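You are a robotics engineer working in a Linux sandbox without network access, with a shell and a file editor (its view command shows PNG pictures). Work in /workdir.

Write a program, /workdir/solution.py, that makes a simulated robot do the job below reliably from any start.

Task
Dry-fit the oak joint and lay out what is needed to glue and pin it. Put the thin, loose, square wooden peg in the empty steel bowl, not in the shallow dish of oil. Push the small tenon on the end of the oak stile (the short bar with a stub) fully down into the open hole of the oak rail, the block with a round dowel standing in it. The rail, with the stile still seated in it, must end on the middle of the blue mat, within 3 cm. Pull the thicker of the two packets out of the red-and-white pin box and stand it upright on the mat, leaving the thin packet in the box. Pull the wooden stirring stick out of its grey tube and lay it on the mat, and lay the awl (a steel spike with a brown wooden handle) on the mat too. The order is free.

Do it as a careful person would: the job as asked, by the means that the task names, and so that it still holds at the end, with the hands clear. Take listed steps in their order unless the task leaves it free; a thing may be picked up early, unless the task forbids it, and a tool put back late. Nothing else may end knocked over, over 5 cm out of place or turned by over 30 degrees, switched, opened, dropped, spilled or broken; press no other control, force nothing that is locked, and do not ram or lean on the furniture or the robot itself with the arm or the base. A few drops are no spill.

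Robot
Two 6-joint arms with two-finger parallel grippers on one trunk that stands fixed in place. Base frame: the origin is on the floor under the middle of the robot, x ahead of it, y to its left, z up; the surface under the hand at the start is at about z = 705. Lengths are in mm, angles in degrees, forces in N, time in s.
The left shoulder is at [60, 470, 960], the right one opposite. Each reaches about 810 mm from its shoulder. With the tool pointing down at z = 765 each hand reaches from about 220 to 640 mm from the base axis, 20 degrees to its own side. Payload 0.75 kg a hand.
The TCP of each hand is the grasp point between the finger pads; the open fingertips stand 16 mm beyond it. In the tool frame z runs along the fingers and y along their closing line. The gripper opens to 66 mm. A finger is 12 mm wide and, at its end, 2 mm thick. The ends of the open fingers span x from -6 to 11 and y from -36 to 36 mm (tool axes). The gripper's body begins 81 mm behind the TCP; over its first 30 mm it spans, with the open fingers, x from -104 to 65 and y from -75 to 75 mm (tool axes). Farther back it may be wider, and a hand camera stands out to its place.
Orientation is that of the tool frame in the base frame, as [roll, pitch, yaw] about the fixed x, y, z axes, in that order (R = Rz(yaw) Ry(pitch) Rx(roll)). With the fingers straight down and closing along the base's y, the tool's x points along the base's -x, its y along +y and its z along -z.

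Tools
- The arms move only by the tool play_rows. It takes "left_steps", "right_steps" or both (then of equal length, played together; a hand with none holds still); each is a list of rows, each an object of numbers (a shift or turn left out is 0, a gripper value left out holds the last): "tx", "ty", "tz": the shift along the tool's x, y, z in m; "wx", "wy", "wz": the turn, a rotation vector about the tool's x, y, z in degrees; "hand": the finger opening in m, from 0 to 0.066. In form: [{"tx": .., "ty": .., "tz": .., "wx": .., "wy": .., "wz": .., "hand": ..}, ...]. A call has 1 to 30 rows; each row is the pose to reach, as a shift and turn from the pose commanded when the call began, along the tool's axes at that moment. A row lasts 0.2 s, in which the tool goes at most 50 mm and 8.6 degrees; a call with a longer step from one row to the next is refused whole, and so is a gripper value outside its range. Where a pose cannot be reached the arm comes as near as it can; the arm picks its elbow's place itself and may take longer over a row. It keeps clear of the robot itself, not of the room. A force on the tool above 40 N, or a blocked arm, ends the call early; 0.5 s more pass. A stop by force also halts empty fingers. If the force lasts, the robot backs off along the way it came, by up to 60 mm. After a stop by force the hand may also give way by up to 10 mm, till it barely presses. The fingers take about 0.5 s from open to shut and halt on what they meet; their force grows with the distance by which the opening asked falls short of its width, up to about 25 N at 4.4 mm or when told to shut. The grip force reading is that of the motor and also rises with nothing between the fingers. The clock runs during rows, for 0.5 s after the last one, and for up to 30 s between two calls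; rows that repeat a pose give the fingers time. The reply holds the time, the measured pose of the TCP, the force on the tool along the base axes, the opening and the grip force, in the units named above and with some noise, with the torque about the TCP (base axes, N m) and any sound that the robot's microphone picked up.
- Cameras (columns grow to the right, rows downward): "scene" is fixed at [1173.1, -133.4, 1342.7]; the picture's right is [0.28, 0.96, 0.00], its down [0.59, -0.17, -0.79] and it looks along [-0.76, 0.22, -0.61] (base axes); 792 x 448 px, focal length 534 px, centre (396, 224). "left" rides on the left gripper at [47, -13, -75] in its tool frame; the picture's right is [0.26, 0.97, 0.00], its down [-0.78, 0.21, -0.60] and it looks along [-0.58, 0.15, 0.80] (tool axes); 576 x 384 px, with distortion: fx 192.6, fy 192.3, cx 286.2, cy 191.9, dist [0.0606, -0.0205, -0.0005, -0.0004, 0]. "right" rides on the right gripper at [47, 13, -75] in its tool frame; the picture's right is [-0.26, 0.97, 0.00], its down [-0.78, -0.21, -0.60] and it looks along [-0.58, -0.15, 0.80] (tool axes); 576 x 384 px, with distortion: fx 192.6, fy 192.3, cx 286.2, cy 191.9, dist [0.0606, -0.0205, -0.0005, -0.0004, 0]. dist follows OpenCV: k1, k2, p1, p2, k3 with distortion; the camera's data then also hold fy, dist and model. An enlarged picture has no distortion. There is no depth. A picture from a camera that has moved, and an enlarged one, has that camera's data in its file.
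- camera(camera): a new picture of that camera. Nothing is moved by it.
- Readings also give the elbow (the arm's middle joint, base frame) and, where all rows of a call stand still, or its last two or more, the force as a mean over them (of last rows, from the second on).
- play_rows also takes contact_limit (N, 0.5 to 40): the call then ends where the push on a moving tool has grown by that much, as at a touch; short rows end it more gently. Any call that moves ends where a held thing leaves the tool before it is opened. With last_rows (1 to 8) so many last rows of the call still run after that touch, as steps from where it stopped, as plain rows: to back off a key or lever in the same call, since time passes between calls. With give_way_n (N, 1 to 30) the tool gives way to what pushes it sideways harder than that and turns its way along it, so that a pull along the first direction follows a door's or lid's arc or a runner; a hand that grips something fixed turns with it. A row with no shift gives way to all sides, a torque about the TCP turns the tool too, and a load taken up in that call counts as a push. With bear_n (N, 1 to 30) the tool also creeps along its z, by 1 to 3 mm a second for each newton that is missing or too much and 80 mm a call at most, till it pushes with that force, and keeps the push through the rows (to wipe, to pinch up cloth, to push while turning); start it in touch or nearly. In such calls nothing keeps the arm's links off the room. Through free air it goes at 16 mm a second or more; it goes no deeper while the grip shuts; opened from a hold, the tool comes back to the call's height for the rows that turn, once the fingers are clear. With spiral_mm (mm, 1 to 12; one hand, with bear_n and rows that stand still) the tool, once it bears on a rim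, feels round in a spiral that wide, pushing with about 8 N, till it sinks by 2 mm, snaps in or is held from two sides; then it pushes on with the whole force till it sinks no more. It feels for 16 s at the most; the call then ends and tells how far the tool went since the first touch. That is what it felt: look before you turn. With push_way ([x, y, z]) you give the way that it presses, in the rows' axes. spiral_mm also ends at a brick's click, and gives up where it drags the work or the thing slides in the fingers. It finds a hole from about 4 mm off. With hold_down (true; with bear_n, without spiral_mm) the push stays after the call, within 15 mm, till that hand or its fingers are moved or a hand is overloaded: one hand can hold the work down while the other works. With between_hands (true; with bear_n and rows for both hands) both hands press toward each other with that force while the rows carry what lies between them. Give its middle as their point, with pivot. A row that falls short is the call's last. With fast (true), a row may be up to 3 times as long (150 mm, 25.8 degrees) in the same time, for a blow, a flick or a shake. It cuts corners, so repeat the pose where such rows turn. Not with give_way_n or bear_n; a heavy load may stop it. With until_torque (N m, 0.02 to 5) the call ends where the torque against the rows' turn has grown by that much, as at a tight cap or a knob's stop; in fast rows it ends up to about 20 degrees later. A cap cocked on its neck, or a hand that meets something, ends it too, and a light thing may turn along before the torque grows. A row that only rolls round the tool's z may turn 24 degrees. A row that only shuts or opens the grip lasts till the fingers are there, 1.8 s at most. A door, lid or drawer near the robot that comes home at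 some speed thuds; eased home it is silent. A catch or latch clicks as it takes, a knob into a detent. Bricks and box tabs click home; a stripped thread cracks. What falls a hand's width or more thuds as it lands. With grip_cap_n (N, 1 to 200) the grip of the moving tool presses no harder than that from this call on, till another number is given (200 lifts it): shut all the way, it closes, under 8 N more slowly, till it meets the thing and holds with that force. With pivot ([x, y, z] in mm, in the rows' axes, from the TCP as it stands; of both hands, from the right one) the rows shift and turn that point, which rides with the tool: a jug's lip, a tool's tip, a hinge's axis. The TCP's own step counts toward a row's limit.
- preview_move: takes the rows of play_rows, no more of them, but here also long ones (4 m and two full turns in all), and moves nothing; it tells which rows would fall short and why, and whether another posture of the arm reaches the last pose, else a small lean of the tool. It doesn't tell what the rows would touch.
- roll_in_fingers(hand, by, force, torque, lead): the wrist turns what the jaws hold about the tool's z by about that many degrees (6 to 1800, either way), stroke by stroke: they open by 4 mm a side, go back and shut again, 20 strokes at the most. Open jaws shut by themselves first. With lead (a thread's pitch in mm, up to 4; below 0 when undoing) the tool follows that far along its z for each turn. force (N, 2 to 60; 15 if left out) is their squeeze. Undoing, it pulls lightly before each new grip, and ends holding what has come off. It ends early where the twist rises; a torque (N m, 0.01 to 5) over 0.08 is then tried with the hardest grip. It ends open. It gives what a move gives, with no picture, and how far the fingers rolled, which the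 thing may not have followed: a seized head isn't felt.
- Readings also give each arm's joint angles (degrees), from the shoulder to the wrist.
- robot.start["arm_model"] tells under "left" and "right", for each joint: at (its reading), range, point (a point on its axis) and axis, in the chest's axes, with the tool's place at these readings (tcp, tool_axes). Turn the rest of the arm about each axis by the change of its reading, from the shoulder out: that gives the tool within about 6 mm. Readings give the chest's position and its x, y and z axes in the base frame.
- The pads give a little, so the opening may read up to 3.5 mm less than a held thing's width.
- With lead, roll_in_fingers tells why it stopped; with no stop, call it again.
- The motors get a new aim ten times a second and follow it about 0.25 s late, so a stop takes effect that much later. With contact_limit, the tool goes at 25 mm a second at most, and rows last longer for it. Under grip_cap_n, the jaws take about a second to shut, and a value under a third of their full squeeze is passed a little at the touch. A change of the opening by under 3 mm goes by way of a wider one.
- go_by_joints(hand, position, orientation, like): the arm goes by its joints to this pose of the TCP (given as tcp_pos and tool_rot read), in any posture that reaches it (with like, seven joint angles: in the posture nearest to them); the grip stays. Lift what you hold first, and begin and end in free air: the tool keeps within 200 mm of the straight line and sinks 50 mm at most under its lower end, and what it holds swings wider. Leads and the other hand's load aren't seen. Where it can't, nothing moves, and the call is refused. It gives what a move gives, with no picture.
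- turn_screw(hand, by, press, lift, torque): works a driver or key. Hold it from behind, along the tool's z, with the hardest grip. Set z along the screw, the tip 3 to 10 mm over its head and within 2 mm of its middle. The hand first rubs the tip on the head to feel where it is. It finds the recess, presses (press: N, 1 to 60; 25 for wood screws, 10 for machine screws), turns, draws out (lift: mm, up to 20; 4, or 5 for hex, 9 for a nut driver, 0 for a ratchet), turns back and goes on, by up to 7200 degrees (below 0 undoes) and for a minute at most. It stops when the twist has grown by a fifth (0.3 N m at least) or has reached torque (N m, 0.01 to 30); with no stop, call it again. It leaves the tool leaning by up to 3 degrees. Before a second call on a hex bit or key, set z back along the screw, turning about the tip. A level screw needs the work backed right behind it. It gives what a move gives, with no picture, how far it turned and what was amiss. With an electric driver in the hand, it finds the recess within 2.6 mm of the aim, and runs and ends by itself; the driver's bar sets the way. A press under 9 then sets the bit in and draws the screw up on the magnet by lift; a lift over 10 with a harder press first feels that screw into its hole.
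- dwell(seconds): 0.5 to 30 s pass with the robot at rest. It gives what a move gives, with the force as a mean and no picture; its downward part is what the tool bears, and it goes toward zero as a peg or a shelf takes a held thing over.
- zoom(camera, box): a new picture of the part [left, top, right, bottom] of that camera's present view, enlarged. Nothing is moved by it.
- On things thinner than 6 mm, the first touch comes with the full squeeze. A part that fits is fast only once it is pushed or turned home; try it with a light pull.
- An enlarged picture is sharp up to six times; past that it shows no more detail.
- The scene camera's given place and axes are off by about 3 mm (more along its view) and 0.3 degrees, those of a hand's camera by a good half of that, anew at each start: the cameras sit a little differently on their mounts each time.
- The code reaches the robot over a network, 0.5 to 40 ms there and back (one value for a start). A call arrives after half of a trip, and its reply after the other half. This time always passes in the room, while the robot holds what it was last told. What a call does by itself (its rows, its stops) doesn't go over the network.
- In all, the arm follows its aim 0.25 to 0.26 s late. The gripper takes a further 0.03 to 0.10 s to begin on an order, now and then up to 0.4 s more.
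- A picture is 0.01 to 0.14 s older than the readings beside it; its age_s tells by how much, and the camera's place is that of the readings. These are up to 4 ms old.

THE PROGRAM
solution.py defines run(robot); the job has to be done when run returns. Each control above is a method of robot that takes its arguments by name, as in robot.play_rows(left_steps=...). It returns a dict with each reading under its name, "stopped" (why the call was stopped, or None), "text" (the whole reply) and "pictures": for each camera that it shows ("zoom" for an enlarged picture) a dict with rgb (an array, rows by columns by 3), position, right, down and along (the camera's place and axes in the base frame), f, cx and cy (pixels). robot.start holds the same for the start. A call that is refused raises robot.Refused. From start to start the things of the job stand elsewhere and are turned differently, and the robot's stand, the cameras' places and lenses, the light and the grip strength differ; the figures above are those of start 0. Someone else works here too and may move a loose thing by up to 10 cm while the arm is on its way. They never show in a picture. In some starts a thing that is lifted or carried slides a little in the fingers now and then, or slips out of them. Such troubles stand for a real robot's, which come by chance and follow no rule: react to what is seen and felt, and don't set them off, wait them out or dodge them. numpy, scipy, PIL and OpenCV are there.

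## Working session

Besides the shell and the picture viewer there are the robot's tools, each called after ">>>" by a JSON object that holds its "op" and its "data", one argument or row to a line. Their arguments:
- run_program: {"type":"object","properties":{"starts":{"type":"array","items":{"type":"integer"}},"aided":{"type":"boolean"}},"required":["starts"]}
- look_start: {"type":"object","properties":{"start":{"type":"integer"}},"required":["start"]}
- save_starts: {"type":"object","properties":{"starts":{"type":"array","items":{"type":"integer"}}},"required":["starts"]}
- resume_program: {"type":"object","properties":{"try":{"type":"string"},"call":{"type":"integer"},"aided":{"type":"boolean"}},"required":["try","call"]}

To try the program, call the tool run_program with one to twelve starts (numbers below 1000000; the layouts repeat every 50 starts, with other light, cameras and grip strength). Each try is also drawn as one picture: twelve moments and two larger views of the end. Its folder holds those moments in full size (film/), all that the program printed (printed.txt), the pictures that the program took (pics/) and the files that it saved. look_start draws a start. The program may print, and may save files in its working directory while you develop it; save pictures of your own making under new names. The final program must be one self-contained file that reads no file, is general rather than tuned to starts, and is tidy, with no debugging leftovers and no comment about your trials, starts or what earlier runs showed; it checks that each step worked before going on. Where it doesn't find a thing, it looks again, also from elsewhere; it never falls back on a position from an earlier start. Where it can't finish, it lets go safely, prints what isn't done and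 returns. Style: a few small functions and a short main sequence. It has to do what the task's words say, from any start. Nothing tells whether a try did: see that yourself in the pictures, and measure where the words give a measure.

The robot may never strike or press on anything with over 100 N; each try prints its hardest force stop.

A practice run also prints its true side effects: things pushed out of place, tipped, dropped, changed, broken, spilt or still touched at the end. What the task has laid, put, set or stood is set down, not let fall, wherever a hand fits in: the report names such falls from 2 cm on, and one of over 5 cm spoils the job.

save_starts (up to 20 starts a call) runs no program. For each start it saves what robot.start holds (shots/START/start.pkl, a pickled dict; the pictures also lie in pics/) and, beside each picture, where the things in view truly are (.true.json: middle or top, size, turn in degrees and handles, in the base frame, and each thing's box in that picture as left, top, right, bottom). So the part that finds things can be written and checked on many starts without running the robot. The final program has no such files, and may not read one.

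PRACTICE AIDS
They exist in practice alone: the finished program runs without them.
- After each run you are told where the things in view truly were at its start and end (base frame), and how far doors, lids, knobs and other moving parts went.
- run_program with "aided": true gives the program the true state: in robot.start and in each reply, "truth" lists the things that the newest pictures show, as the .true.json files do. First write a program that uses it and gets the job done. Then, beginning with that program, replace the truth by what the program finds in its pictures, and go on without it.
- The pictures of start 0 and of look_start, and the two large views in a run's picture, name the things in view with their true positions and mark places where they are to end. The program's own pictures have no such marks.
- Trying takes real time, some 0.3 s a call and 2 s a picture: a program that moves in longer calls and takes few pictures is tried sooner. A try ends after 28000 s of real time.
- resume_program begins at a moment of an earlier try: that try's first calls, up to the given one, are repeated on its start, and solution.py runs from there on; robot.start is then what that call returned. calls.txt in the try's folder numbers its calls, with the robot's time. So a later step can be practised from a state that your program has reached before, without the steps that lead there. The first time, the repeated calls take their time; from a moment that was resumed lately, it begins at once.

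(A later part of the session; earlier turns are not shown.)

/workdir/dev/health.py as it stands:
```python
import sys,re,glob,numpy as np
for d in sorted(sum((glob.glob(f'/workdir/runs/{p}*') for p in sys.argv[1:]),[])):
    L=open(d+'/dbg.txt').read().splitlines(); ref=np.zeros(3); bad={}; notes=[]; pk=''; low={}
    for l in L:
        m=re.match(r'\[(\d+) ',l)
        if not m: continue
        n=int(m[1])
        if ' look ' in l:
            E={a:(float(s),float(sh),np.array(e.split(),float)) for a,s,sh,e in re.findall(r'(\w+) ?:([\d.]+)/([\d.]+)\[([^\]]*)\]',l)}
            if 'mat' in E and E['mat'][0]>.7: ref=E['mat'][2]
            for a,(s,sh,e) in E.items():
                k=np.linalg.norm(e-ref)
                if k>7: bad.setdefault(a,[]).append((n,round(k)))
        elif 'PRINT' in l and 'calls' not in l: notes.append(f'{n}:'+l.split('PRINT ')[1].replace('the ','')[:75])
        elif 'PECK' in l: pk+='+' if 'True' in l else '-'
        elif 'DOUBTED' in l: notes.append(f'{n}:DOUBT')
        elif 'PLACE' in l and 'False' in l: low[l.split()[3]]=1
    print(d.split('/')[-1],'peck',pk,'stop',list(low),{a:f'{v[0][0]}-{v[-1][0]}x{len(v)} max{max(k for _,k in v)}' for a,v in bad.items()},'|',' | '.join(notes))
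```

>>> {"op": "run_program", "data": {
  "starts": [73,74,75,76,77,78,79,80],
  "aided": true
}}

```text
start 73: the program ran to its end; ended at 945 s after 518 calls; force stops 0; side effects: none; picture: runs/021_start73/film.png
truly, at the start (base frame, mm): square oak peg middle [301.0, -116.0, 750.0], turned -86.0 degrees; steel parts dish middle [319.0, 107.0, 728.0], turned -55.0 degrees; tenoned oak stile middle [322.0, -230.0, 720.0], turned -90.0 degrees; rail mortise top [312.0, -127.0, 717.0], turned -90.0 degrees; dowelled oak rail middle [312.0, -87.0, 725.0], turned -90.0 degrees; top side of the mat top [580.0, -160.0, 709.0], turned -90.0 degrees; thick pin packet middle [578.0, 114.0, 752.0], turned -90.0 degrees; stirring stick middle [435.0, 240.0, 808.0], turned -90.0 degrees; marking awl middle [582.0, 371.0, 725.0], turned -107.0 degrees; stick holder middle [420.0, 240.0, 760.0], turned -90.0 degrees; tight dowel middle [312.0, -47.0, 761.0], slid to 0.0 (shut 0.0, open 20.0); thin pin packet middle [610.0, 75.0, 763.0], turned -90.0 degrees; panel pin box middle [590.0, 100.0, 742.0], turned -90.0 degrees; non-slip mat middle [580.0, -160.0, 707.0], turned -90.0 degrees
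truly, at the end (base frame, mm): square oak peg middle [318.0, 105.0, 717.0], turned -30.0 degrees; steel parts dish middle [319.0, 106.0, 728.0], turned -55.0 degrees; tenoned oak stile middle [542.0, -158.0, 781.0], turned 90.0 degrees; rail mortise top [541.0, -159.0, 721.0], turned 180.0 degrees; dowelled oak rail middle [581.0, -159.0, 729.0], turned 180.0 degrees; top side of the mat top [580.0, -160.0, 709.0], turned -90.0 degrees; thick pin packet middle [541.0, -60.0, 752.0], turned -135.0 degrees; stirring stick middle [581.0, -279.0, 712.0], turned -75.0 degrees; marking awl middle [550.0, -238.0, 729.0], turned -74.0 degrees; stick holder middle [420.0, 240.0, 760.0], turned -90.0 degrees
truly, parts that move: tight dowel slides from 0 (shut) to 20 (open) mm: 0 at the start, 0 to 0 on the way, 0 at the end; abrasives drawer slides from 0 (shut) to 380 (open) mm: 0 at the start, 0 to 0 on the way, 0 at the end; marking drawer slides from 0 (shut) to 380 (open) mm: 0 at the start, 0 to 0 on the way, 0 at the end; sander switch turns from -12 (shut) to 12 (open) degrees: -12 at the start, -12 to -12 on the way, -12 at the end; moisture meter key slides from 0 (shut) to 2 (open) mm: -0 at the start, -0 to -0 on the way, -0 at the end
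calls 517 sim 944.5 cpu 446

start 74: the program ran to its end; ended at 579 s after 323 calls; force stops 0; side effects: none; picture: runs/021_start74/film.png
truly, at the start (base frame, mm): square oak peg middle [472.0, -146.0, 750.0], turned -86.0 degrees; steel parts dish middle [431.0, 76.0, 728.0], turned 168.0 degrees; tenoned oak stile middle [372.0, -230.0, 720.0], turned -90.0 degrees; rail mortise top [483.0, -157.0, 717.0], turned -90.0 degrees; dowelled oak rail middle [483.0, -117.0, 725.0], turned -90.0 degrees; top side of the mat top [630.0, -160.0, 709.0], turned -90.0 degrees; thick pin packet middle [628.0, 114.0, 752.0], turned -90.0 degrees; stirring stick middle [485.0, 240.0, 808.0], turned -90.0 degrees; marking awl middle [625.0, 357.0, 725.0], turned -139.0 degrees; stick holder middle [470.0, 240.0, 760.0], turned -90.0 degrees; tight dowel middle [483.0, -77.0, 761.0], slid to 0.0 (shut 0.0, open 20.0); panel pin box middle [640.0, 100.0, 742.0], turned -90.0 degrees; thin pin packet middle [660.0, 75.0, 763.0], turned -90.0 degrees; non-slip mat middle [630.0, -160.0, 707.0], turned -90.0 degrees
truly, at the end (base frame, mm): square oak peg middle [431.0, 74.0, 717.0], turned -31.0 degrees; steel parts dish middle [430.0, 75.0, 728.0], turned 167.0 degrees; tenoned oak stile middle [603.0, -187.0, 781.0], turned 135.0 degrees; rail mortise top [602.0, -188.0, 721.0], turned -135.0 degrees; dowelled oak rail middle [631.0, -159.0, 729.0], turned -135.0 degrees; thick pin packet middle [591.0, -58.0, 752.0], turned -135.0 degrees; stirring stick middle [632.0, -249.0, 712.0], turned -60.0 degrees; marking awl middle [653.0, -289.0, 729.0], turned 104.0 degrees; stick holder middle [470.0, 240.0, 760.0], turned -90.0 degrees
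truly, parts that move: tight dowel slides from 0 (shut) to 20 (open) mm: 0 at the start, 0 to 0 on the way, 0 at the end; abrasives drawer slides from 0 (shut) to 380 (open) mm: 0 at the start, 0 to 0 on the way, 0 at the end; marking drawer slides from 0 (shut) to 380 (open) mm: 0 at the start, 0 to 0 on the way, 0 at the end; tapes drawer slides from 0 (shut) to 380 (open) mm: 0 at the start, 0 to 0 on the way, 0 at the end; sander switch turns from -12 (shut) to 12 (open) degrees: -12 at the start, -12 to -12 on the way, -12 at the end; moisture meter key slides from 0 (shut) to 2 (open) mm: -0 at the start, -0 to -0 on the way, -0 at the end
calls 323 sim 579.4 cpu 288

start 75: the program ran to its end; ended at 595 s after 310 calls; force stops 0; side effects: none; picture: runs/021_start75/film.png
truly, at the start (base frame, mm): square oak peg middle [423.0, -123.0, 750.0], turned -86.0 degrees; steel parts dish middle [308.0, 108.0, 728.0], turned 174.0 degrees; tenoned oak stile middle [322.0, -230.0, 720.0], turned -90.0 degrees; rail mortise top [434.0, -134.0, 717.0], turned -90.0 degrees; dowelled oak rail middle [434.0, -94.0, 725.0], turned -90.0 degrees; top side of the mat top [580.0, -160.0, 709.0], turned -90.0 degrees; thick pin packet middle [578.0, 114.0, 752.0], turned -90.0 degrees; stirring stick middle [435.0, 240.0, 808.0], turned -90.0 degrees; marking awl middle [608.0, 312.0, 725.0], turned 93.0 degrees; tight dowel middle [434.0, -54.0, 761.0], slid to 0.0 (shut 0.0, open 20.0); stick holder middle [420.0, 240.0, 760.0], turned -90.0 degrees; non-slip mat middle [580.0, -160.0, 707.0], turned -90.0 degrees; thin pin packet middle [610.0, 75.0, 763.0], turned -90.0 degrees; panel pin box middle [590.0, 100.0, 742.0], turned -90.0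 degrees
truly, at the end (base frame, mm): square oak peg middle [308.0, 109.0, 717.0], turned -15.0 degrees; steel parts dish middle [308.0, 108.0, 728.0], turned 174.0 degrees; tenoned oak stile middle [561.0, -193.0, 781.0], turned 60.0 degrees; rail mortise top [560.0, -194.0, 721.0], turned -120.0 degrees; dowelled oak rail middle [580.0, -159.0, 729.0], turned -120.0 degrees; top side of the mat top [580.0, -160.0, 709.0], turned -90.0 degrees; thick pin packet middle [531.0, -60.0, 752.0], turned -150.0 degrees; stirring stick middle [502.0, -199.0, 712.0], turned 0.0 degrees; marking awl middle [604.0, -291.0, 729.0], turned -90.0 degrees; stick holder middle [421.0, 240.0, 760.0], turned -90.0 degrees
truly, parts that move: tight dowel slides from 0 (shut) to 20 (open) mm: 0 at the start, 0 to 0 on the way, 0 at the end; abrasives drawer slides from 0 (shut) to 380 (open) mm: 0 at the start, 0 to 0 on the way, 0 at the end; tapes drawer slides from 0 (shut) to 380 (open) mm: 0 at the start, 0 to 0 on the way, 0 at the end; sander switch turns from -12 (shut) to 12 (open) degrees: -12 at the start, -12 to -12 on the way, -12 at the end; moisture meter key slides from 0 (shut) to 2 (open) mm: -0 at the start, -0 to -0 on the way, -0 at the end
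calls 310 sim 594.5 cpu 311

start 76: the program ran to its end; ended at 574 s after 300 calls; force stops 0; side effects: none; picture: runs/021_start76/film.png
truly, at the start (base frame, mm): square oak peg middle [323.0, -172.0, 750.0], turned -86.0 degrees; steel parts dish middle [429.0, 60.0, 728.0], turned 153.0 degrees; tenoned oak stile middle [322.0, -280.0, 720.0], turned -90.0 degrees; rail mortise top [334.0, -183.0, 717.0], turned -90.0 degrees; dowelled oak rail middle [334.0, -143.0, 725.0], turned -90.0 degrees; top side of the mat top [580.0, -210.0, 709.0], turned -90.0 degrees; thick pin packet middle [578.0, 64.0, 752.0], turned -90.0 degrees; stirring stick middle [435.0, 190.0, 808.0], turned -90.0 degrees; marking awl middle [567.0, 202.0, 725.0], turned -99.0 degrees; tight dowel middle [334.0, -103.0, 761.0], slid to 0.0 (shut 0.0, open 20.0); stick holder middle [420.0, 190.0, 760.0], turned -90.0 degrees; thin pin packet middle [610.0, 25.0, 763.0], turned -90.0 degrees; non-slip mat middle [580.0, -210.0, 707.0], turned -90.0 degrees; panel pin box middle [590.0, 50.0, 742.0], turned -90.0 degrees
truly, at the end (base frame, mm): square oak peg middle [429.0, 61.0, 717.0], turned -29.0 degrees; steel parts dish middle [429.0, 61.0, 728.0], turned 153.0 degrees; tenoned oak stile middle [556.0, -235.0, 781.0], turned 46.0 degrees; rail mortise top [556.0, -236.0, 721.0], turned -135.0 degrees; dowelled oak rail middle [584.0, -208.0, 729.0], turned -135.0 degrees; top side of the mat top [580.0, -210.0, 709.0], turned -90.0 degrees; thick pin packet middle [529.0, -111.0, 752.0], turned -150.0 degrees; stirring stick middle [582.0, -299.0, 712.0], turned -60.0 degrees; marking awl middle [602.0, -339.0, 729.0], turned 106.0 degrees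; stick holder middle [420.0, 190.0, 760.0], turned -90.0 degrees
truly, parts that move: tight dowel slides from 0 (shut) to 20 (open) mm: 0 at the start, 0 to 0 on the way, 0 at the end; abrasives drawer slides from 0 (shut) to 380 (open) mm: 0 at the start, 0 to 0 on the way, 0 at the end; sander switch turns from -12 (shut) to 12 (open) degrees: -12 at the start, -12 to -12 on the way, -12 at the end; tapes drawer slides from 0 (shut) to 380 (open) mm: 0 at the start, 0 to 0 on the way, 0 at the end
calls 300 sim 574.0 cpu 286

start 77: the program ran to its end; ended at 568 s after 310 calls; force stops 0; side effects: none; picture: runs/021_start77/film.png
truly, at the start (base frame, mm): square oak peg middle [271.0, -92.0, 750.0], turned -86.0 degrees; steel parts dish middle [385.0, 119.0, 728.0], turned -179.0 degrees; tenoned oak stile middle [322.0, -230.0, 720.0], turned -90.0 degrees; rail mortise top [282.0, -103.0, 717.0], turned -90.0 degrees; dowelled oak rail middle [282.0, -63.0, 725.0], turned -90.0 degrees; top side of the mat top [580.0, -160.0, 709.0], turned -90.0 degrees; thick pin packet middle [578.0, 114.0, 752.0], turned -90.0 degrees; stirring stick middle [435.0, 240.0, 808.0], turned -90.0 degrees; marking awl middle [620.0, 376.0, 725.0], turned 98.0 degrees; stick holder middle [420.0, 240.0, 760.0], turned -90.0 degrees; tight dowel middle [282.0, -23.0, 761.0], slid to 0.0 (shut 0.0, open 20.0); non-slip mat middle [580.0, -160.0, 707.0], turned -90.0 degrees; thin pin packet middle [610.0, 75.0, 763.0], turned -90.0 degrees; panel pin box middle [590.0, 100.0, 742.0], turned -90.0 degrees
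truly, at the end (base frame, mm): square oak peg middle [387.0, 118.0, 717.0], turned 150.0 degrees; steel parts dish middle [385.0, 119.0, 728.0], turned -179.0 degrees; tenoned oak stile middle [561.0, -192.0, 781.0], turned 60.0 degrees; rail mortise top [561.0, -193.0, 721.0], turned -120.0 degrees; dowelled oak rail middle [581.0, -158.0, 729.0], turned -120.0 degrees; top side of the mat top [580.0, -160.0, 709.0], turned -90.0 degrees; thick pin packet middle [520.0, -61.0, 752.0], turned -165.0 degrees; stirring stick middle [615.0, -218.0, 712.0], turned -30.0 degrees; marking awl middle [513.0, -249.0, 729.0], turned 14.0 degrees; stick holder middle [420.0, 240.0, 760.0], turned -90.0 degrees
truly, parts that move: tight dowel slides from 0 (shut) to 20 (open) mm: 0 at the start, 0 to 0 on the way, 0 at the end; abrasives drawer slides from 0 (shut) to 380 (open) mm: 0 at the start, 0 to 0 on the way, 0 at the end; tapes drawer slides from 0 (shut) to 380 (open) mm: 0 at the start, 0 to 0 on the way, 0 at the end; sander switch turns from -12 (shut) to 12 (open) degrees: -12 at the start, -12 to -12 on the way, -12 at the end; moisture meter key slides from 0 (shut) to 2 (open) mm: -0 at the start, -0 to -0 on the way, -0 at the end
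calls 310 sim 567.4 cpu 279

start 78: the program ran to its end; ended at 1932 s after 677 calls; force stops 0; side effects: awl was dropped, not set down; marking awl was let fall 11 cm into its place; picture: runs/021_start78/film.png
truly, at the start (base frame, mm): square oak peg middle [421.0, -164.0, 750.0], turned -86.0 degrees; steel parts dish middle [323.0, 78.0, 728.0], turned -103.0 degrees; tenoned oak stile middle [322.0, -230.0, 720.0], turned -90.0 degrees; rail mortise top [432.0, -175.0, 717.0], turned -90.0 degrees; dowelled oak rail middle [432.0, -135.0, 725.0], turned -90.0 degrees; top side of the mat top [580.0, -160.0, 709.0], turned -90.0 degrees; thick pin packet middle [578.0, 114.0, 752.0], turned -90.0 degrees; stirring stick middle [435.0, 240.0, 808.0], turned -90.0 degrees; marking awl middle [611.0, 291.0, 725.0], turned -19.0 degrees; stick holder middle [420.0, 240.0, 760.0], turned -90.0 degrees; tight dowel middle [432.0, -95.0, 761.0], slid to 0.0 (shut 0.0, open 20.0); thin pin packet middle [610.0, 75.0, 763.0], turned -90.0 degrees; panel pin box middle [590.0, 100.0, 742.0], turned -90.0 degrees; non-slip mat middle [580.0, -160.0, 707.0], turned -90.0 degrees
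truly, at the end (base frame, mm): square oak peg middle [322.0, 80.0, 717.0], turned -33.0 degrees; steel parts dish middle [324.0, 79.0, 728.0], turned -103.0 degrees; tenoned oak stile middle [542.0, -157.0, 781.0], turned -180.0 degrees; rail mortise top [541.0, -157.0, 721.0], turned -180.0 degrees; dowelled oak rail middle [581.0, -157.0, 729.0], turned -180.0 degrees; top side of the mat top [580.0, -160.0, 709.0], turned -90.0 degrees; thick pin packet middle [542.0, -60.0, 752.0], turned -135.0 degrees; stirring stick middle [581.0, -279.0, 712.0], turned -75.0 degrees; marking awl middle [581.0, 122.0, 757.0], turned 129.0 degrees; stick holder middle [420.0, 240.0, 760.0], turned -90.0 degrees
truly, parts that move: tight dowel slides from 0 (shut) to 20 (open) mm: 0 at the start, 0 to 0 on the way, 0 at the end; abrasives drawer slides from 0 (shut) to 380 (open) mm: 0 at the start, 0 to 0 on the way, 0 at the end; tapes drawer slides from 0 (shut) to 380 (open) mm: 0 at the start, 0 to 0 on the way, 0 at the end; sander switch turns from -12 (shut) to 12 (open) degrees: -12 at the start, -12 to -12 on the way, -12 at the end; moisture meter key slides from 0 (shut) to 2 (open) mm: -0 at the start, -0 to -0 on the way, -0 at the end
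Not done: awl
calls 677 sim 1931.6 cpu 1164

start 79: the program ran to its end; ended at 609 s after 333 calls; force stops 0; side effects: none; picture: runs/021_start79/film.png
truly, at the start (base frame, mm): square oak peg middle [281.0, -146.0, 750.0], turned -86.0 degrees; steel parts dish middle [307.0, 113.0, 728.0], turned 120.0 degrees; tenoned oak stile middle [322.0, -230.0, 720.0], turned -90.0 degrees; rail mortise top [292.0, -157.0, 717.0], turned -90.0 degrees; dowelled oak rail middle [292.0, -117.0, 725.0], turned -90.0 degrees; top side of the mat top [580.0, -160.0, 709.0], turned -90.0 degrees; thick pin packet middle [578.0, 114.0, 752.0], turned -90.0 degrees; stirring stick middle [435.0, 240.0, 808.0], turned -90.0 degrees; marking awl middle [670.0, 284.0, 725.0], turned -22.0 degrees; tight dowel middle [292.0, -77.0, 761.0], slid to 0.0 (shut 0.0, open 20.0); stick holder middle [420.0, 240.0, 760.0], turned -90.0 degrees; thin pin packet middle [610.0, 75.0, 763.0], turned -90.0 degrees; panel pin box middle [590.0, 100.0, 742.0], turned -90.0 degrees; non-slip mat middle [580.0, -160.0, 707.0], turned -90.0 degrees
truly, at the end (base frame, mm): square oak peg middle [309.0, 113.0, 717.0], turned 150.0 degrees; steel parts dish middle [308.0, 114.0, 728.0], turned 121.0 degrees; tenoned oak stile middle [563.0, -192.0, 781.0], turned 61.0 degrees; rail mortise top [562.0, -193.0, 721.0], turned -120.0 degrees; dowelled oak rail middle [582.0, -159.0, 729.0], turned -120.0 degrees; top side of the mat top [581.0, -161.0, 709.0], turned -90.0 degrees; thick pin packet middle [532.0, -60.0, 752.0], turned -150.0 degrees; stirring stick middle [502.0, -201.0, 712.0], turned 0.0 degrees; marking awl middle [600.0, -290.0, 729.0],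 turned -90.0 degrees; stick holder middle [420.0, 240.0, 760.0], turned -90.0 degrees
truly, parts that move: tight dowel slides from 0 (shut) to 20 (open) mm: 0 at the start, 0 to 0 on the way, 0 at the end; abrasives drawer slides from 0 (shut) to 380 (open) mm: 0 at the start, 0 to 0 on the way, 0 at the end; marking drawer slides from 0 (shut) to 380 (open) mm: 0 at the start, 0 to 0 on the way, 0 at the end; tapes drawer slides from 0 (shut) to 380 (open) mm: 0 at the start, 0 to 0 on the way, 0 at the end; sander switch turns from -12 (shut) to 12 (open) degrees: -12 at the start, -12 to -12 on the way, -12 at the end; moisture meter key slides from 0 (shut) to 2 (open) mm: -0 at the start, -0 to -0 on the way, -0 at the end
calls 333 sim 608.7 cpu 318

start 80: the program ran to its end; ended at 671 s after 383 calls; force stops 0; side effects: none; picture: runs/021_start80/film.png
truly, at the start (base frame, mm): square oak peg middle [255.0, -173.0, 750.0], turned -86.0 degrees; steel parts dish middle [297.0, 52.0, 728.0], turned 165.0 degrees; tenoned oak stile middle [272.0, -280.0, 720.0], turned -90.0 degrees; rail mortise top [266.0, -184.0, 717.0], turned -90.0 degrees; dowelled oak rail middle [266.0, -144.0, 725.0], turned -90.0 degrees; top side of the mat top [530.0, -210.0, 709.0], turned -90.0 degrees; thick pin packet middle [528.0, 64.0, 752.0], turned -90.0 degrees; stirring stick middle [385.0, 190.0, 808.0], turned -90.0 degrees; marking awl middle [588.0, 332.0, 725.0], turned 29.0 degrees; non-slip mat middle [530.0, -210.0, 707.0], turned -90.0 degrees; tight dowel middle [266.0, -104.0, 761.0], slid to 0.0 (shut 0.0, open 20.0); stick holder middle [370.0, 190.0, 760.0], turned -90.0 degrees; thin pin packet middle [560.0, 25.0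, 763.0], turned -90.0 degrees; glue brush middle [620.0, -510.0, 713.0], turned 8.0 degrees; panel pin box middle [540.0, 50.0, 742.0], turned -90.0 degrees
truly, at the end (base frame, mm): square oak peg middle [298.0, 53.0, 717.0], turned -150.0 degrees; steel parts dish middle [297.0, 52.0, 728.0], turned 165.0 degrees; tenoned oak stile middle [505.0, -237.0, 781.0], turned 46.0 degrees; rail mortise top [505.0, -238.0, 721.0], turned -135.0 degrees; dowelled oak rail middle [533.0, -210.0, 729.0], turned -135.0 degrees; top side of the mat top [531.0, -210.0, 709.0], turned -90.0 degrees; thick pin packet middle [493.0, -111.0, 752.0], turned -135.0 degrees; stirring stick middle [533.0, -299.0, 712.0], turned -60.0 degrees; marking awl middle [555.0, -337.0, 729.0], turned 104.0 degrees; stick holder middle [370.0, 190.0, 760.0], turned -90.0 degrees
truly, parts that move: tight dowel slides from 0 (shut) to 20 (open) mm: 0 at the start, 0 to 0 on the way, 0 at the end; abrasives drawer slides from 0 (shut) to 380 (open) mm: 0 at the start, 0 to 0 on the way, 0 at the end; sander switch turns from -12 (shut) to 12 (open) degrees: -12 at the start, -12 to -12 on the way, -12 at the end; moisture meter key slides from 0 (shut) to 2 (open) mm: -0 at the start, -0 to -0 on the way, -0 at the end
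calls 383 sim 671.0 cpu 323
```

```bash
cd /workdir/dev; export OMP_NUM_THREADS=1 OPENBLAS_NUM_THREADS=1; ls ../runs | tail -20; python3 health.py 021; wc -l ../src/*.py
```

```text
019_start57
019_start61
019_start62
019_start64
019_start69
019_start70
019_start72
020_start61
020_start62
020_start72
021_start73
021_start74
021_start75
021_start76
021_start77
021_start78
021_start79
021_start80
R016_start66
R016_start67
021_start73 peck --+ stop ['stick', 'awl'] {'stile': '87-87x3 max90'} | 87:stile isn't to be seen | 108:it found no way there; nothing moved | 143:right arm was stopped: stopped in row 5 (right hand): held thing left tool; | 433:hand no longer fits at awl | 434:there is no place to set down awl | 446:there is no place to set down awl | 446:there is no place to set down awl
021_start74 peck + stop ['stick', 'awl'] {} | 
021_start75 peck + stop ['stick', 'awl'] {'awl': '98-229x9 max744'} | 229:awl isn't to be seen
021_start76 peck + stop ['stick', 'awl'] {} | 
021_start77 peck + stop ['stick', 'awl'] {'awl': '256-263x7 max20'} | 
021_start78 peck + stop ['stick', 'awl'] {} | 248:left arm was stopped: stopped in row 14 (left hand): held thing left tool;  | 279:awl isn't to be seen | 323:awl isn't to be seen | 353:awl isn't to be seen | 401:awl isn't to be seen | 431:awl isn't to be seen | 475:awl isn't to be seen | 505:awl isn't to be seen | 553:awl isn't to be seen | 583:awl isn't to be seen | 627:awl isn't to be seen | 657:awl isn't to be seen | 677:Not done: awl
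021_start79 peck --+ stop ['stick', 'awl'] {} | 
021_start80 peck --+ stop ['stile', 'stick', 'awl'] {'stick': '288-288x2 max8'} | 
  243 ../src/s1_geometry.py
  210 ../src/s2_vision.py
  393 ../src/s3_world.py
  176 ../src/s4_motion.py
  237 ../src/s5_plan.py
  283 ../src/s6_task.py
 1542 total
```

```bash
cd /workdir/src; cat s1*.py s2*.py
```

```text
"""Dry-fit the oak joint and lay out the pin packet, the stirring stick and the awl.

The things are found by matching their shapes to the camera pictures. One Kalman filter
holds their poses together with the errors of the arms and cameras, so that every look
also calibrates the robot. Grips, set-down places and paths are chosen by reach and
clearance. Lengths are in mm, angles in degrees, poses are 4 x 4 matrices in the base frame.
"""
from contextlib import suppress
from functools import lru_cache
from itertools import product

import cv2
import numpy as np
from numpy.linalg import inv, norm
from scipy.spatial import ConvexHull, cKDTree
from scipy.spatial.transform import Rotation

TABLE = 705.0
SIDES = ("left", "right")


class Setback(Exception):
    """A step did not work out; the thing has to be looked for and tried again."""


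# ---------------------------------------------------------------- poses

def shift(x=0.0, y=0.0, z=0.0):
    offset = np.stack(np.broadcast_arrays(x, y, z), -1)
    pose = np.tile(np.eye(4), offset.shape[:-1] + (1, 1))
    pose[..., :3, 3] = offset
    return pose


def turn(axis, angle):
    i, j = {"x": (1, 2), "y": (2, 0), "z": (0, 1)}[axis]
    angle = np.radians(angle)
    pose = np.tile(np.eye(4), np.shape(angle) + (1, 1))
    pose[..., i, i] = pose[..., j, j] = np.cos(angle)
    pose[..., j, i], pose[..., i, j] = np.sin(angle), -np.sin(angle)
    return pose


def twist(six):
    """The pose given by a shift and a rotation vector."""
    six = np.asarray(six, float)
    pose = shift(*np.moveaxis(six[..., :3], -1, 0))
    pose[..., :3, :3] = Rotation.from_rotvec(six[..., 3:], degrees=True).as_matrix()
    return pose


def between(a, b):
    """The shift and rotation vector, in the axes of pose a, that lead to pose b."""
    step = inv(a) @ b
    spin = Rotation.from_matrix(step[..., :3, :3]).as_rotvec(degrees=True)
    return np.concatenate([step[..., :3, 3], spin], -1)


def apply(pose, points):
    return points @ np.swapaxes(pose[..., :3, :3], -1, -2) + pose[..., None, :3, 3]


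def chain(*groups):
    """All products of one pose out of each group."""
    poses = np.eye(4)[None]
    for group in groups:
        poses = (poses[:, None] @ np.reshape(group, (1, -1, 4, 4))).reshape(-1, 4, 4)
    return poses


def span(low, high, step):
    return np.arange(low, high + step / 2, step)


def grid(xs, ys, zs=0.0):
    return shift(*np.meshgrid(xs, ys, zs)).reshape(-1, 4, 4)


def heading(pose):
    return np.degrees(np.arctan2(pose[..., 1, 0], pose[..., 0, 0]))


# ---------------------------------------------------------------- shapes

def block(length, width, height, at=(0, 0, 0)):
    signs = np.array([[x, y, z] for x in (-1, 1) for y in (-1, 1) for z in (-1, 1)])
    return signs * [length, width, height] / 2 + at


def lathe(profile, axis="z", at=(0, 0, 0), sides=24):
    """The corners of a round body; the profile lists (place on the axis, radius)."""
    angles = np.arange(sides) * 2 * np.pi / sides
    points = np.array([[r * np.cos(a), r * np.sin(a), h] for h, r in profile for a in angles])
    return (points if axis == "z" else points[:, [2, 0, 1]]) + at


class Shape:
    """A union of convex parts, with points along its edges and on its skin."""

    def __init__(self, *parts, spacing=4.0, open_top=False):
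        self.open_top, self.corners, self.planes = open_top, np.vstack(parts), []
        self.centre = (self.corners.min(0) + self.corners.max(0)) / 2
        self.radius = norm(self.corners - self.centre, axis=1).max()
        edges, skin, rng = [], [], np.random.default_rng(0)
        for points in parts:
            hull = ConvexHull(points)
            self.planes.append(np.unique(hull.equations.round(4), axis=0))
            for i, (face, normal) in enumerate(zip(points[hull.simplices], hull.equations[:, :3])):
                area = norm(np.cross(face[1] - face[0], face[2] - face[0])) / 2
                if not (open_top and abs(normal[2]) > 0.99 and face[0, 2] > 0):
                    skin.append(rng.dirichlet([1, 1, 1], int(area / spacing ** 2 + rng.random())) @ face)
                for k, j in enumerate(hull.neighbors[i]):
                    (a, b), other = np.delete(face, k, 0), hull.equations[j, :3]
                    count = round(norm(b - a) / spacing)
                    if j > i and normal @ other < 0.9999:
                        edges += [np.r_[a + (b - a) * (n + 0.5) / count, (b - a) / norm(b - a), normal, other]
                                  for n in range(count)]
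        self.edge, self.along, *self.normals = np.split(np.array(edges), 4, axis=1)
        self.skin = rng.permutation(np.vstack(skin))
        self.points = np.vstack([self.corners, self.edge, self.skin])

    def outline(self, eyes):
        """For each eye (in the shape's axes), which edge points lie on a contour or a sharp edge."""
        one, two = (eyes @ n.T > (self.edge * n).sum(1) for n in self.normals)
        return (one != two) | (one & ((self.normals[0] * self.normals[1]).sum(1) < 0.5))

    def hit(self, eye, rays):
        """How many ray lengths from the eye each ray meets the shape, or infinity."""
        found = np.full(len(rays), np.inf)
        aside = norm(np.cross(self.centre - eye, rays), axis=1) / norm(rays, axis=1)
        near = np.flatnonzero(aside < self.radius)
        for planes in self.planes:
            rate = rays[near] @ planes[:, :3].T
            reach = -(planes[:, :3] @ eye + planes[:, 3] + 0.2) / np.where(rate == 0, 1e-9, rate)
            entries = np.where(rate < 0, reach, -np.inf)
            first, last = entries.max(1), np.where(rate < 0, np.inf, reach).min(1)
            meets = (first > 0) & (first < last)
            if self.open_top:
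                first = np.where(planes[entries.argmax(1), 2] > 0.99, last, first)
            found[near] = np.minimum(found[near], np.where(meets, first, np.inf))
        return found

    def distance(self, points):
        """The least distance of the points from the shape, negative inside, at most 30."""
        box = (points > self.corners.min(0) - 30) & (points < self.corners.max(0) + 30)
        points = points[box.all(1)]
        return min((points @ p[:, :3].T + p[:, 3]).max(1).min(initial=30) for p in self.planes)


SHAPES = {
    "mat": Shape(block(320, 200, 4), spacing=10),
    "rail": Shape(block(150, 60, 40), block(12, 12, 0.02, (-40, 0, 20)),
                  lathe([(20, 5), (66, 5)], at=(40, 0, 0), sides=10), spacing=3),
    "stile": Shape(block(90, 40, 30, (-12.5, 0, 0)), block(25, 10, 10, (45, 0, 0)), spacing=3),
    "bowl": Shape(lathe([(-23, 25), (-13, 43), (0, 52.5), (23, 60)], sides=36), spacing=5, open_top=True),
    "box": Shape(block(130, 85, 75), block(124, 79, 0.02, (0, 0, 37.5)), open_top=True),
    "thin packet": Shape(block(70, 20, 108)),
    "packet": Shape(block(90, 44, 86)),
    "tube": Shape(lathe([(-55, 24), (55, 24)]), lathe([(54.98, 21), (55, 21)]), open_top=True),
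    "stick": Shape(block(200, 16, 6)),
    "awl": Shape(lathe([(-65, 7.4), (-53, 18.8), (-25.5, 16.8), (0, 7.5)], "x"),
                 lathe([(0, 7.5), (10, 7.5)], "x"), lathe([(10, 2.5), (65, 2.5)], "x", sides=8), spacing=3),
    "peg": Shape(block(60, 10, 10), spacing=2),
}
BEAM, BEAM_POSE = Shape(block(120, 1200, 40), spacing=12), shift(110, 0, 813)
LINK = Shape(block(340, 70, 70, (150, 0, 0)), spacing=50)
FINGER_EDGE = np.array([[14.1, 51.1, -15], [9.1, 32.8, 15.8], [-0.9, 32.6, 15.8], [-11.6, 35.4, -15]])
MORTISE = shift(-40, 0, 20)
TENON_LENGTH, TENON_TIP = 25.0, 57.5
SEATS = chain(MORTISE, turn("z", span(0, 270, 90)), shift(z=TENON_TIP - TENON_LENGTH), turn("y", 90))


@lru_cache(maxsize=None)
def hand_shape(gap, stroke=0):
    """The gripper in the tool's axes, with the fingers that far apart and the room they sweep in a stroke."""
    sections = [(17, -3, 11, 2), (-45, -26, 28, 28), (-68, -24, 24, 28)]
    fingers = [np.array([[x, side * (gap / 2 + y), z] for z, left, right, thick in sections
                         for x in (left, right) for y in (-stroke / 2, thick)]) for side in (-1, 1)]
    return Shape(*fingers, block(66, 150, 36, (0, 0, -84)), block(44, 44, 26, (50, 0, -77)),
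                 block(76, 46, 50, (-68, 0, -104)), block(70, 70, 130, (0, 0, -165)), spacing=50)


def resting(name):
    """The ways in which a thing can lie, as poses over the point of the surface beneath it."""
    rolls = {"peg": span(0, 270, 90), "stile": span(0, 270, 90), "stick": span(0, 180, 180),
             "awl": np.array([0, -15, 15, -30, 30, -45, 45, -60, 60])}.get(name, np.zeros(1))
    poses = turn("y", 4 if name == "awl" else 0) @ turn("x", rolls)
    return shift(z=-apply(poses, SHAPES[name].corners)[..., 2].min(1)) @ poses


# ---------------------------------------------------------------- arm kinematics

UPPER_ARM, FOREARM, HAND_LENGTH, ELBOW_OFFSET = 305.9, 300.0, 199.7, 11.31
JOINT_LOW = np.array([-170, -95, 24, -168, 10, -168])
JOINT_HIGH = np.array([170, 68.5, 170, 168, 120, 168])
JOINT_STOP = np.array([174, 69.9, 177, 174, 125, 174])


def shoulder(side):
    return np.array([60, 470 if side == "left" else -470, 960])


def links(side, joints):
    """The poses of the upper arm, the forearm and the tool."""
    q, sign = np.moveaxis(joints, -1, 0), -1 if side == "left" else 1
    upper = shift(*shoulder(side)) @ turn("z", sign * q[0]) @ turn("y", q[1] + ELBOW_OFFSET - 90)
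    fore = upper @ shift(UPPER_ARM) @ turn("y", q[2] - ELBOW_OFFSET)
    wrist = fore @ shift(FOREARM) @ turn("x", sign * q[3]) @ turn("y", q[4]) @ turn("x", sign * q[5])
    return upper, fore, wrist @ shift(HAND_LENGTH) @ turn("y", 90)


def forward(side, joints):
    return links(side, joints)[2]


def backward(side, poses):
    """The joint angles, elbow up and wrist bent forward, that give the tool poses."""
    sign = -1 if side == "left" else 1
    x, y, z = np.moveaxis(poses[..., :3, 3] - HAND_LENGTH * poses[..., :3, 2] - shoulder(side), -1, 0)
    far, swing = np.sqrt(x * x + y * y + z * z), np.degrees(np.arctan2(y, x))

    def corner(a, b, opposite):
        return np.degrees(np.arccos(np.clip((a * a + b * b - opposite ** 2) / (2 * a * b), -1, 1)))

    bend = 180 - corner(UPPER_ARM, FOREARM, far)
    dip = np.degrees(np.arctan2(-z, np.hypot(x, y))) - corner(UPPER_ARM, far, FOREARM)
    m = turn("y", -dip - bend) @ turn("z", -swing) @ poses @ turn("y", -90)
    wrist = np.degrees([np.arctan2(m[..., 1, 0], -m[..., 2, 0]), np.arccos(np.clip(m[..., 0, 0], -1, 1)),
                        np.arctan2(m[..., 0, 1], m[..., 0, 2])])
    return np.stack([sign * swing, dip + 90 - ELBOW_OFFSET, bend + ELBOW_OFFSET,
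                     sign * wrist[0], wrist[1], sign * wrist[2]], -1)


def leeway(joints):
    """The degrees left to the nearest joint limit, negative beyond it."""
    return np.minimum(joints - JOINT_LOW, JOINT_HIGH - joints).min(-1)


def tool_pose(point, yaw=0.0, lean=0.0):
    """Fingers down, their tips swung out by lean toward the direction yaw."""
    return shift(*point) @ turn("z", yaw) @ turn("y", 180 - lean)


# ---------------------------------------------------------------- pictures

# Colours as ranges of (lightness, red against blue, magenta against green), in logarithms
# and relative to the bench top, which takes out the light and the camera's colour cast.
PALE_WOOD_TINT = 0.23, -0.06
BENCH = [(-0.35, -0.07, -0.04), (0.25, 0.09, 0.04)]
BLUE = [(-1.2, -0.85, -0.05), (-0.1, -0.35, 0.15)]
OAK = [(-1.3, 0.2, -0.17), (0.2, 0.65, -0.02)]
PALE = [(-0.3, -0.06, -0.16), (0.4, 0.21, -0.04)]
SHADED_PALE = [(-0.9, -0.04, -0.16), (-0.3, 0.45, -0.04)]
STEEL = [(-1.2, -0.42, 0.01), (0.6, -0.15, 0.13)]
GREY = [(-1.2, -0.26, -0.03), (-0.12, 0.03, 0.07)]
BROWN = [(-1.5, -0.06, 0.0), (-0.25, 0.24, 0.1)]
WHITE = [(-0.5, -0.35, 0.01), (0.6, -0.1, 0.13)]
RED = [(-1.4, -0.1, 0.14), (0.3, 1.6, 1.3)]
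COLOURS = {"mat": [BLUE], "rail": [OAK], "stile": [OAK], "bowl": [STEEL, GREY], "box": [GREY, WHITE, RED],
           "packet": [GREY, WHITE, RED], "thin packet": [GREY, WHITE, RED], "tube": [GREY],
           "stick": [PALE, SHADED_PALE], "awl": [BROWN], "peg": [PALE, SHADED_PALE], "bench": [BENCH]}


class View:
    """One picture without distortion, and the pose of its camera."""

    def __init__(self, camera, picture, benches):
        self.camera, self.masks, rgb = camera, {}, picture["rgb"]
        self.focal = np.array([picture["f"], picture.get("fy", picture["f"])])
        self.middle = np.array([picture["cx"], picture["cy"]]) - 0.5
        self.size = np.array(rgb.shape[1::-1])
        self.valid = np.ones(rgb.shape[:2], np.uint8)
        if "dist" in picture:
            lens = np.vstack([np.c_[np.diag(self.focal), self.middle], [0, 0, 1]]), np.array(picture["dist"], float)
            rgb, self.valid = cv2.undistort(rgb, *lens), cv2.undistort(self.valid, *lens)
        self.valid = cv2.erode(self.valid, np.ones((9, 9)), borderValue=0) > 0
        self.given = shift(*picture["position"])
        axes = np.c_[picture["right"], picture["down"], picture["along"]]
        self.given[:3, :3] = Rotation.from_matrix(axes).as_matrix()
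        self.pose, self.bodies = self.given, []
        smooth = cv2.GaussianBlur(rgb.astype(np.float32), (0, 0), 0.8)
        self.lab = cv2.cvtColor(smooth / 255, cv2.COLOR_RGB2Lab) * np.float32([1, 1.5, 1.5])
        self.tone = np.log(smooth + 8) @ np.float32([[1 / 3, 1, 1], [1 / 3, 0, -2], [1 / 3, -1, 1]])
        self.burnt = smooth.max(-1) > 250
        if camera not in benches:
            benches[camera] = self.bench_tone()
        self.tone -= benches[camera]

    def bench_tone(self):
        """The colour of the bench top; an overexposed picture doesn't tell its tint."""
        pixels, inside = self.pixels(grid(span(280, 720, 12), span(-400, 450, 12), TABLE)[:, :3, 3])
        inside &= self.tone[pixels][:, 0] > np.median(self.tone[pixels][inside, 0])
        tone = np.median(self.tone[pixels][inside], axis=0)
        return np.r_[tone[0], PALE_WOOD_TINT] if self.burnt[pixels][inside].mean() > 0.6 else tone

    def project(self, points):
        """The picture coordinates and the depth of points of the room."""
        local = (points - self.pose[:3, 3]) @ self.pose[:3, :3]
        depth = np.maximum(local[..., 2], 1)
        return local[..., :2] / depth[..., None] * self.focal + self.middle, depth

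    def index(self, spots):
        spots = np.clip(spots + 0.5, 0, self.size - 1).astype(int)
        return spots[..., 1], spots[..., 0]

    def sample(self, spots):
        return cv2.remap(self.lab, np.float32(spots), None, cv2.INTER_LINEAR, borderMode=cv2.BORDER_REPLICATE)

    def pixels(self, points, cover=None):
        """Where the points fall, and whether they are in the picture and not behind the cover."""
        spots, depth = self.project(points)
        rows, columns = self.index(spots)
        seen = self.valid[rows, columns]
        if cover is not None:
            seen &= depth < cover[rows // 3, columns // 3] + 3
        return (rows, columns), seen

    def first_hit(self, bodies, rays):
        """How far along the rays from the camera the first of the (shape, pose) bodies lies."""
        return np.min([shape.hit(apply(inv(pose), self.pose[None, :3, 3])[0], rays @ pose[:3, :3])
                       for shape, pose in bodies], axis=0)

    def cover(self, bodies):
        """A coarse depth picture of the bodies and the robot."""
        spots = np.stack(np.meshgrid(*(np.arange(1, n + 2, 3) for n in self.size)), -1)
        rays = np.c_[(spots.reshape(-1, 2) - self.middle) / self.focal, np.ones(spots[..., 0].size)]
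        depths = self.first_hit(bodies + self.bodies, rays @ self.pose[:3, :3].T)
        return cv2.erode(np.minimum(depths, 1e4).reshape(spots.shape[:2]), np.ones((3, 3)))

    def colour(self, name):
        """For each pixel, how well it suits the thing's colours, from 0 to 1; a burnt-out one may be any light colour."""
        if name not in self.masks:
            off = [(np.maximum(low - self.tone, self.tone - high) / [0.15, 0.05, 0.025]).max(-1)
                   for low, high in np.float32(COLOURS[name])]
            light = any(high[0] > 0 for _, high in COLOURS[name])
            self.masks[name] = np.clip(1 - np.min(off, axis=0), 0.6 * light * self.burnt, 1)
        return self.masks[name]

    def across(self, points, along):
        """The picture coordinates of edge points, the unit vectors across the edge, and the depth."""
        spots, depth = self.project(points)
        tangent = self.project(points + along)[0] - spots
        return spots, tangent[:, ::-1] * [1, -1] / (norm(tangent, axis=1, keepdims=True) + 1e-9), depth

    def colour_evidence(self, name, poses, cover, count=40):
        """Per pose: the share of the skin that shows the right colour, and the share in sight."""
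        pixels, seen = self.pixels(apply(poses, SHAPES[name].skin[:count]), cover)
        return np.array([(self.colour(name)[pixels] * seen).mean(1), seen.mean(1)])

    def edge_evidence(self, name, poses, cover, slack):
        """Per pose: the share of the outline with an edge within slack, and the share in sight."""
        shape, eyes = SHAPES[name], apply(inv(poses), self.pose[None, :3, 3])[:, 0]
        every = 1 if slack < 3 else 3
        which, point = np.nonzero(shape.outline(eyes)[:, ::every])
        point, axes = point * every, poses[which, :3, :3]
        points = np.einsum("nij,nj->ni", axes, shape.edge[point]) + poses[which, :3, 3]
        spots, across, depth = self.across(points, np.einsum("nij,nj->ni", axes, shape.along[point]))
        reach = across * np.maximum(slack * self.focal[0] / depth, 1.3)[:, None]
        step_across, step_along = (norm(self.lab[self.index(spots + r)] - self.lab[self.index(spots - r)], axis=1)
                                   for r in (reach, reach[:, ::-1] * [1, -1]))
        seen = self.pixels(points, cover)[1]
        strength = np.tanh(np.maximum(step_across - step_along, 0) / 8) * seen
        sums = [np.bincount(which, w, len(poses)) for w in (strength, seen, None)]
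        return np.array(sums[:2]) / np.maximum(sums[2], 1)

    def edge_offsets(self, name, pose, bodies, reach):
        """For the visible outline: pixels to the nearest edge, their slope by the pose, and a weight."""
        shape, eye = SHAPES[name], self.pose[:3, 3]
        keep = shape.outline(apply(inv(pose), eye[None]))[0]
        points, along = apply(pose, shape.edge[keep]), shape.along[keep] @ pose[:3, :3].T
        keep = self.pixels(points)[1] & (self.first_hit(bodies + self.bodies, points - eye) > 0.995)
        if keep.sum() < 5:
            return np.zeros(0), np.zeros((0, 6)), np.zeros(0)
        points = points[keep]
        spots, across, depth = self.across(points, along[keep])
        steps = span(-reach - 1.5, reach + 1.5, 0.5)
        lines = spots[:, None] + across[:, None] * steps[:, None]
        colours = sum(self.sample(lines + k * across[:, None, ::-1] * [1, -1]) for k in (-1.5, 0, 1.5)) / 3
        change = norm(colours[:, 4:] - colours[:, :-4], axis=2)
        before, here, after, steps = change[:, :-2], change[:, 1:-1], change[:, 2:], steps[3:-3]
        merit = (here >= after) * (here > before) * np.tanh(here / 12) * np.exp(-(steps / reach) ** 2)
        best = np.arange(len(points)), merit.argmax(1)
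        offsets = steps[best[1]] + (before - after)[best] / np.minimum(before + after - 2 * here, -1e-6)[best] / 4
        slope = np.stack([((self.project(points + 0.01 * axis)[0] - spots) * across).sum(1) * 100
                          for axis in pose[:3, :3].T], 1)
        slope = np.c_[slope, np.radians(np.cross(apply(inv(pose), points), slope))]
        return offsets, slope, np.tanh(here[best] / 8) ** 2 * (merit[best] > 0)


def support(name, poses, views, covers, slack):
    """How well the views bear out each pose of a thing, from 0 to 1, and how much they show."""
    colour = sum(v.colour_evidence(name, poses, c) for v, c in zip(views, covers))
    edges = sum(v.edge_evidence(name, poses, c, slack) for v, c in zip(views, covers))
    return np.sqrt(colour[0] / (colour[1] + 0.03)) * edges[0] / (edges[1] + 0.1), edges[1]


def climb(merit, start, spread, rounds=((1, 4), (0.6, 2.5), (0.3, 1.5), (0.12, 1)), count=150, freedoms=6):
    """Random search round a pose, ever closer, for the best merit(poses, slack)."""
    rng = np.random.default_rng(0)
    for scale, slack in rounds:
        poses = np.concatenate([start[None], spread(start, rng.normal(size=(count, freedoms)) * scale)])
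        merits = merit(poses, slack)
        start = poses[merits.argmax()]
    return merits.max(), start


def mount_error(view, mount):
    """How far a hand camera sits from its given place, told by the outline of the open fingers."""
    corners = apply(inv(mount), np.vstack([FINGER_EDGE, FINGER_EDGE * [1, -1, 1]])).reshape(2, -1, 3)
    sides = np.diff(corners, axis=1)
    points = (corners[:, :-1] + np.linspace(0.15, 0.85, 10)[:, None, None, None] * sides).reshape(-1, 3)
    view.pose = np.eye(4)
    across = view.across(points, np.tile(sides.reshape(-1, 3), (10, 1)) / 20)[1]

    def merit(offsets, slack):
        spots = view.project(points - offsets[:, None])[0]
        one, two = (view.sample(spots + side * slack * across)[..., 0] for side in (-1, 1))
        return np.tanh(abs(one - two) / 30).mean(1)

    return climb(merit, np.zeros(3), lambda offset, noise: offset + 2 * noise, count=500, freedoms=3)[1]


def scatter(error, axes=np.eye(4)):
    """A spread for climb that shifts and turns a pose about its middle, where its error allows."""
    def spread(pose, noise):
        centre = axes.copy()
        centre[:3, 3] = pose[:3, 3]
        return centre @ twist(noise * error * (np.array(error) > 0.5)) @ inv(centre) @ pose
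    return spread


def best_pose(name, poses, views, covers, spread):
    """The pose near one of the given ones that the views support best, with its support."""
    def merit(candidates, slack):
        score, shown = support(name, candidates, views, covers, slack)
        return score * np.minimum(shown / 0.4, 1)

    def tint(candidates):
        right, seen = sum(view.colour_evidence(name, candidates, cover, 16) for view, cover in zip(views, covers))
        return np.minimum(right / (seen + 0.02), 0.75) * (seen > 0.15)

    def best_first(candidates, rate, count):
        rates = np.concatenate([rate(part) for part in np.array_split(candidates, len(candidates) // 3000 + 1)])
        return candidates[np.argsort(-rates, kind="stable")[:count]]

    poses = best_first(np.random.default_rng(0).permutation(poses), tint, 12000)
    poses, results = best_first(poses, lambda part: merit(part, 4), 2000), []
    while len(poses) and len(results) < 6:
        results.append(climb(merit, poses[0], spread))
        poses = poses[norm(between(poses[0], poses) * [1, 1, 1, 0.5, 0.5, 0.5], axis=1) > 12]
    return max(results, key=lambda result: result[0])
```

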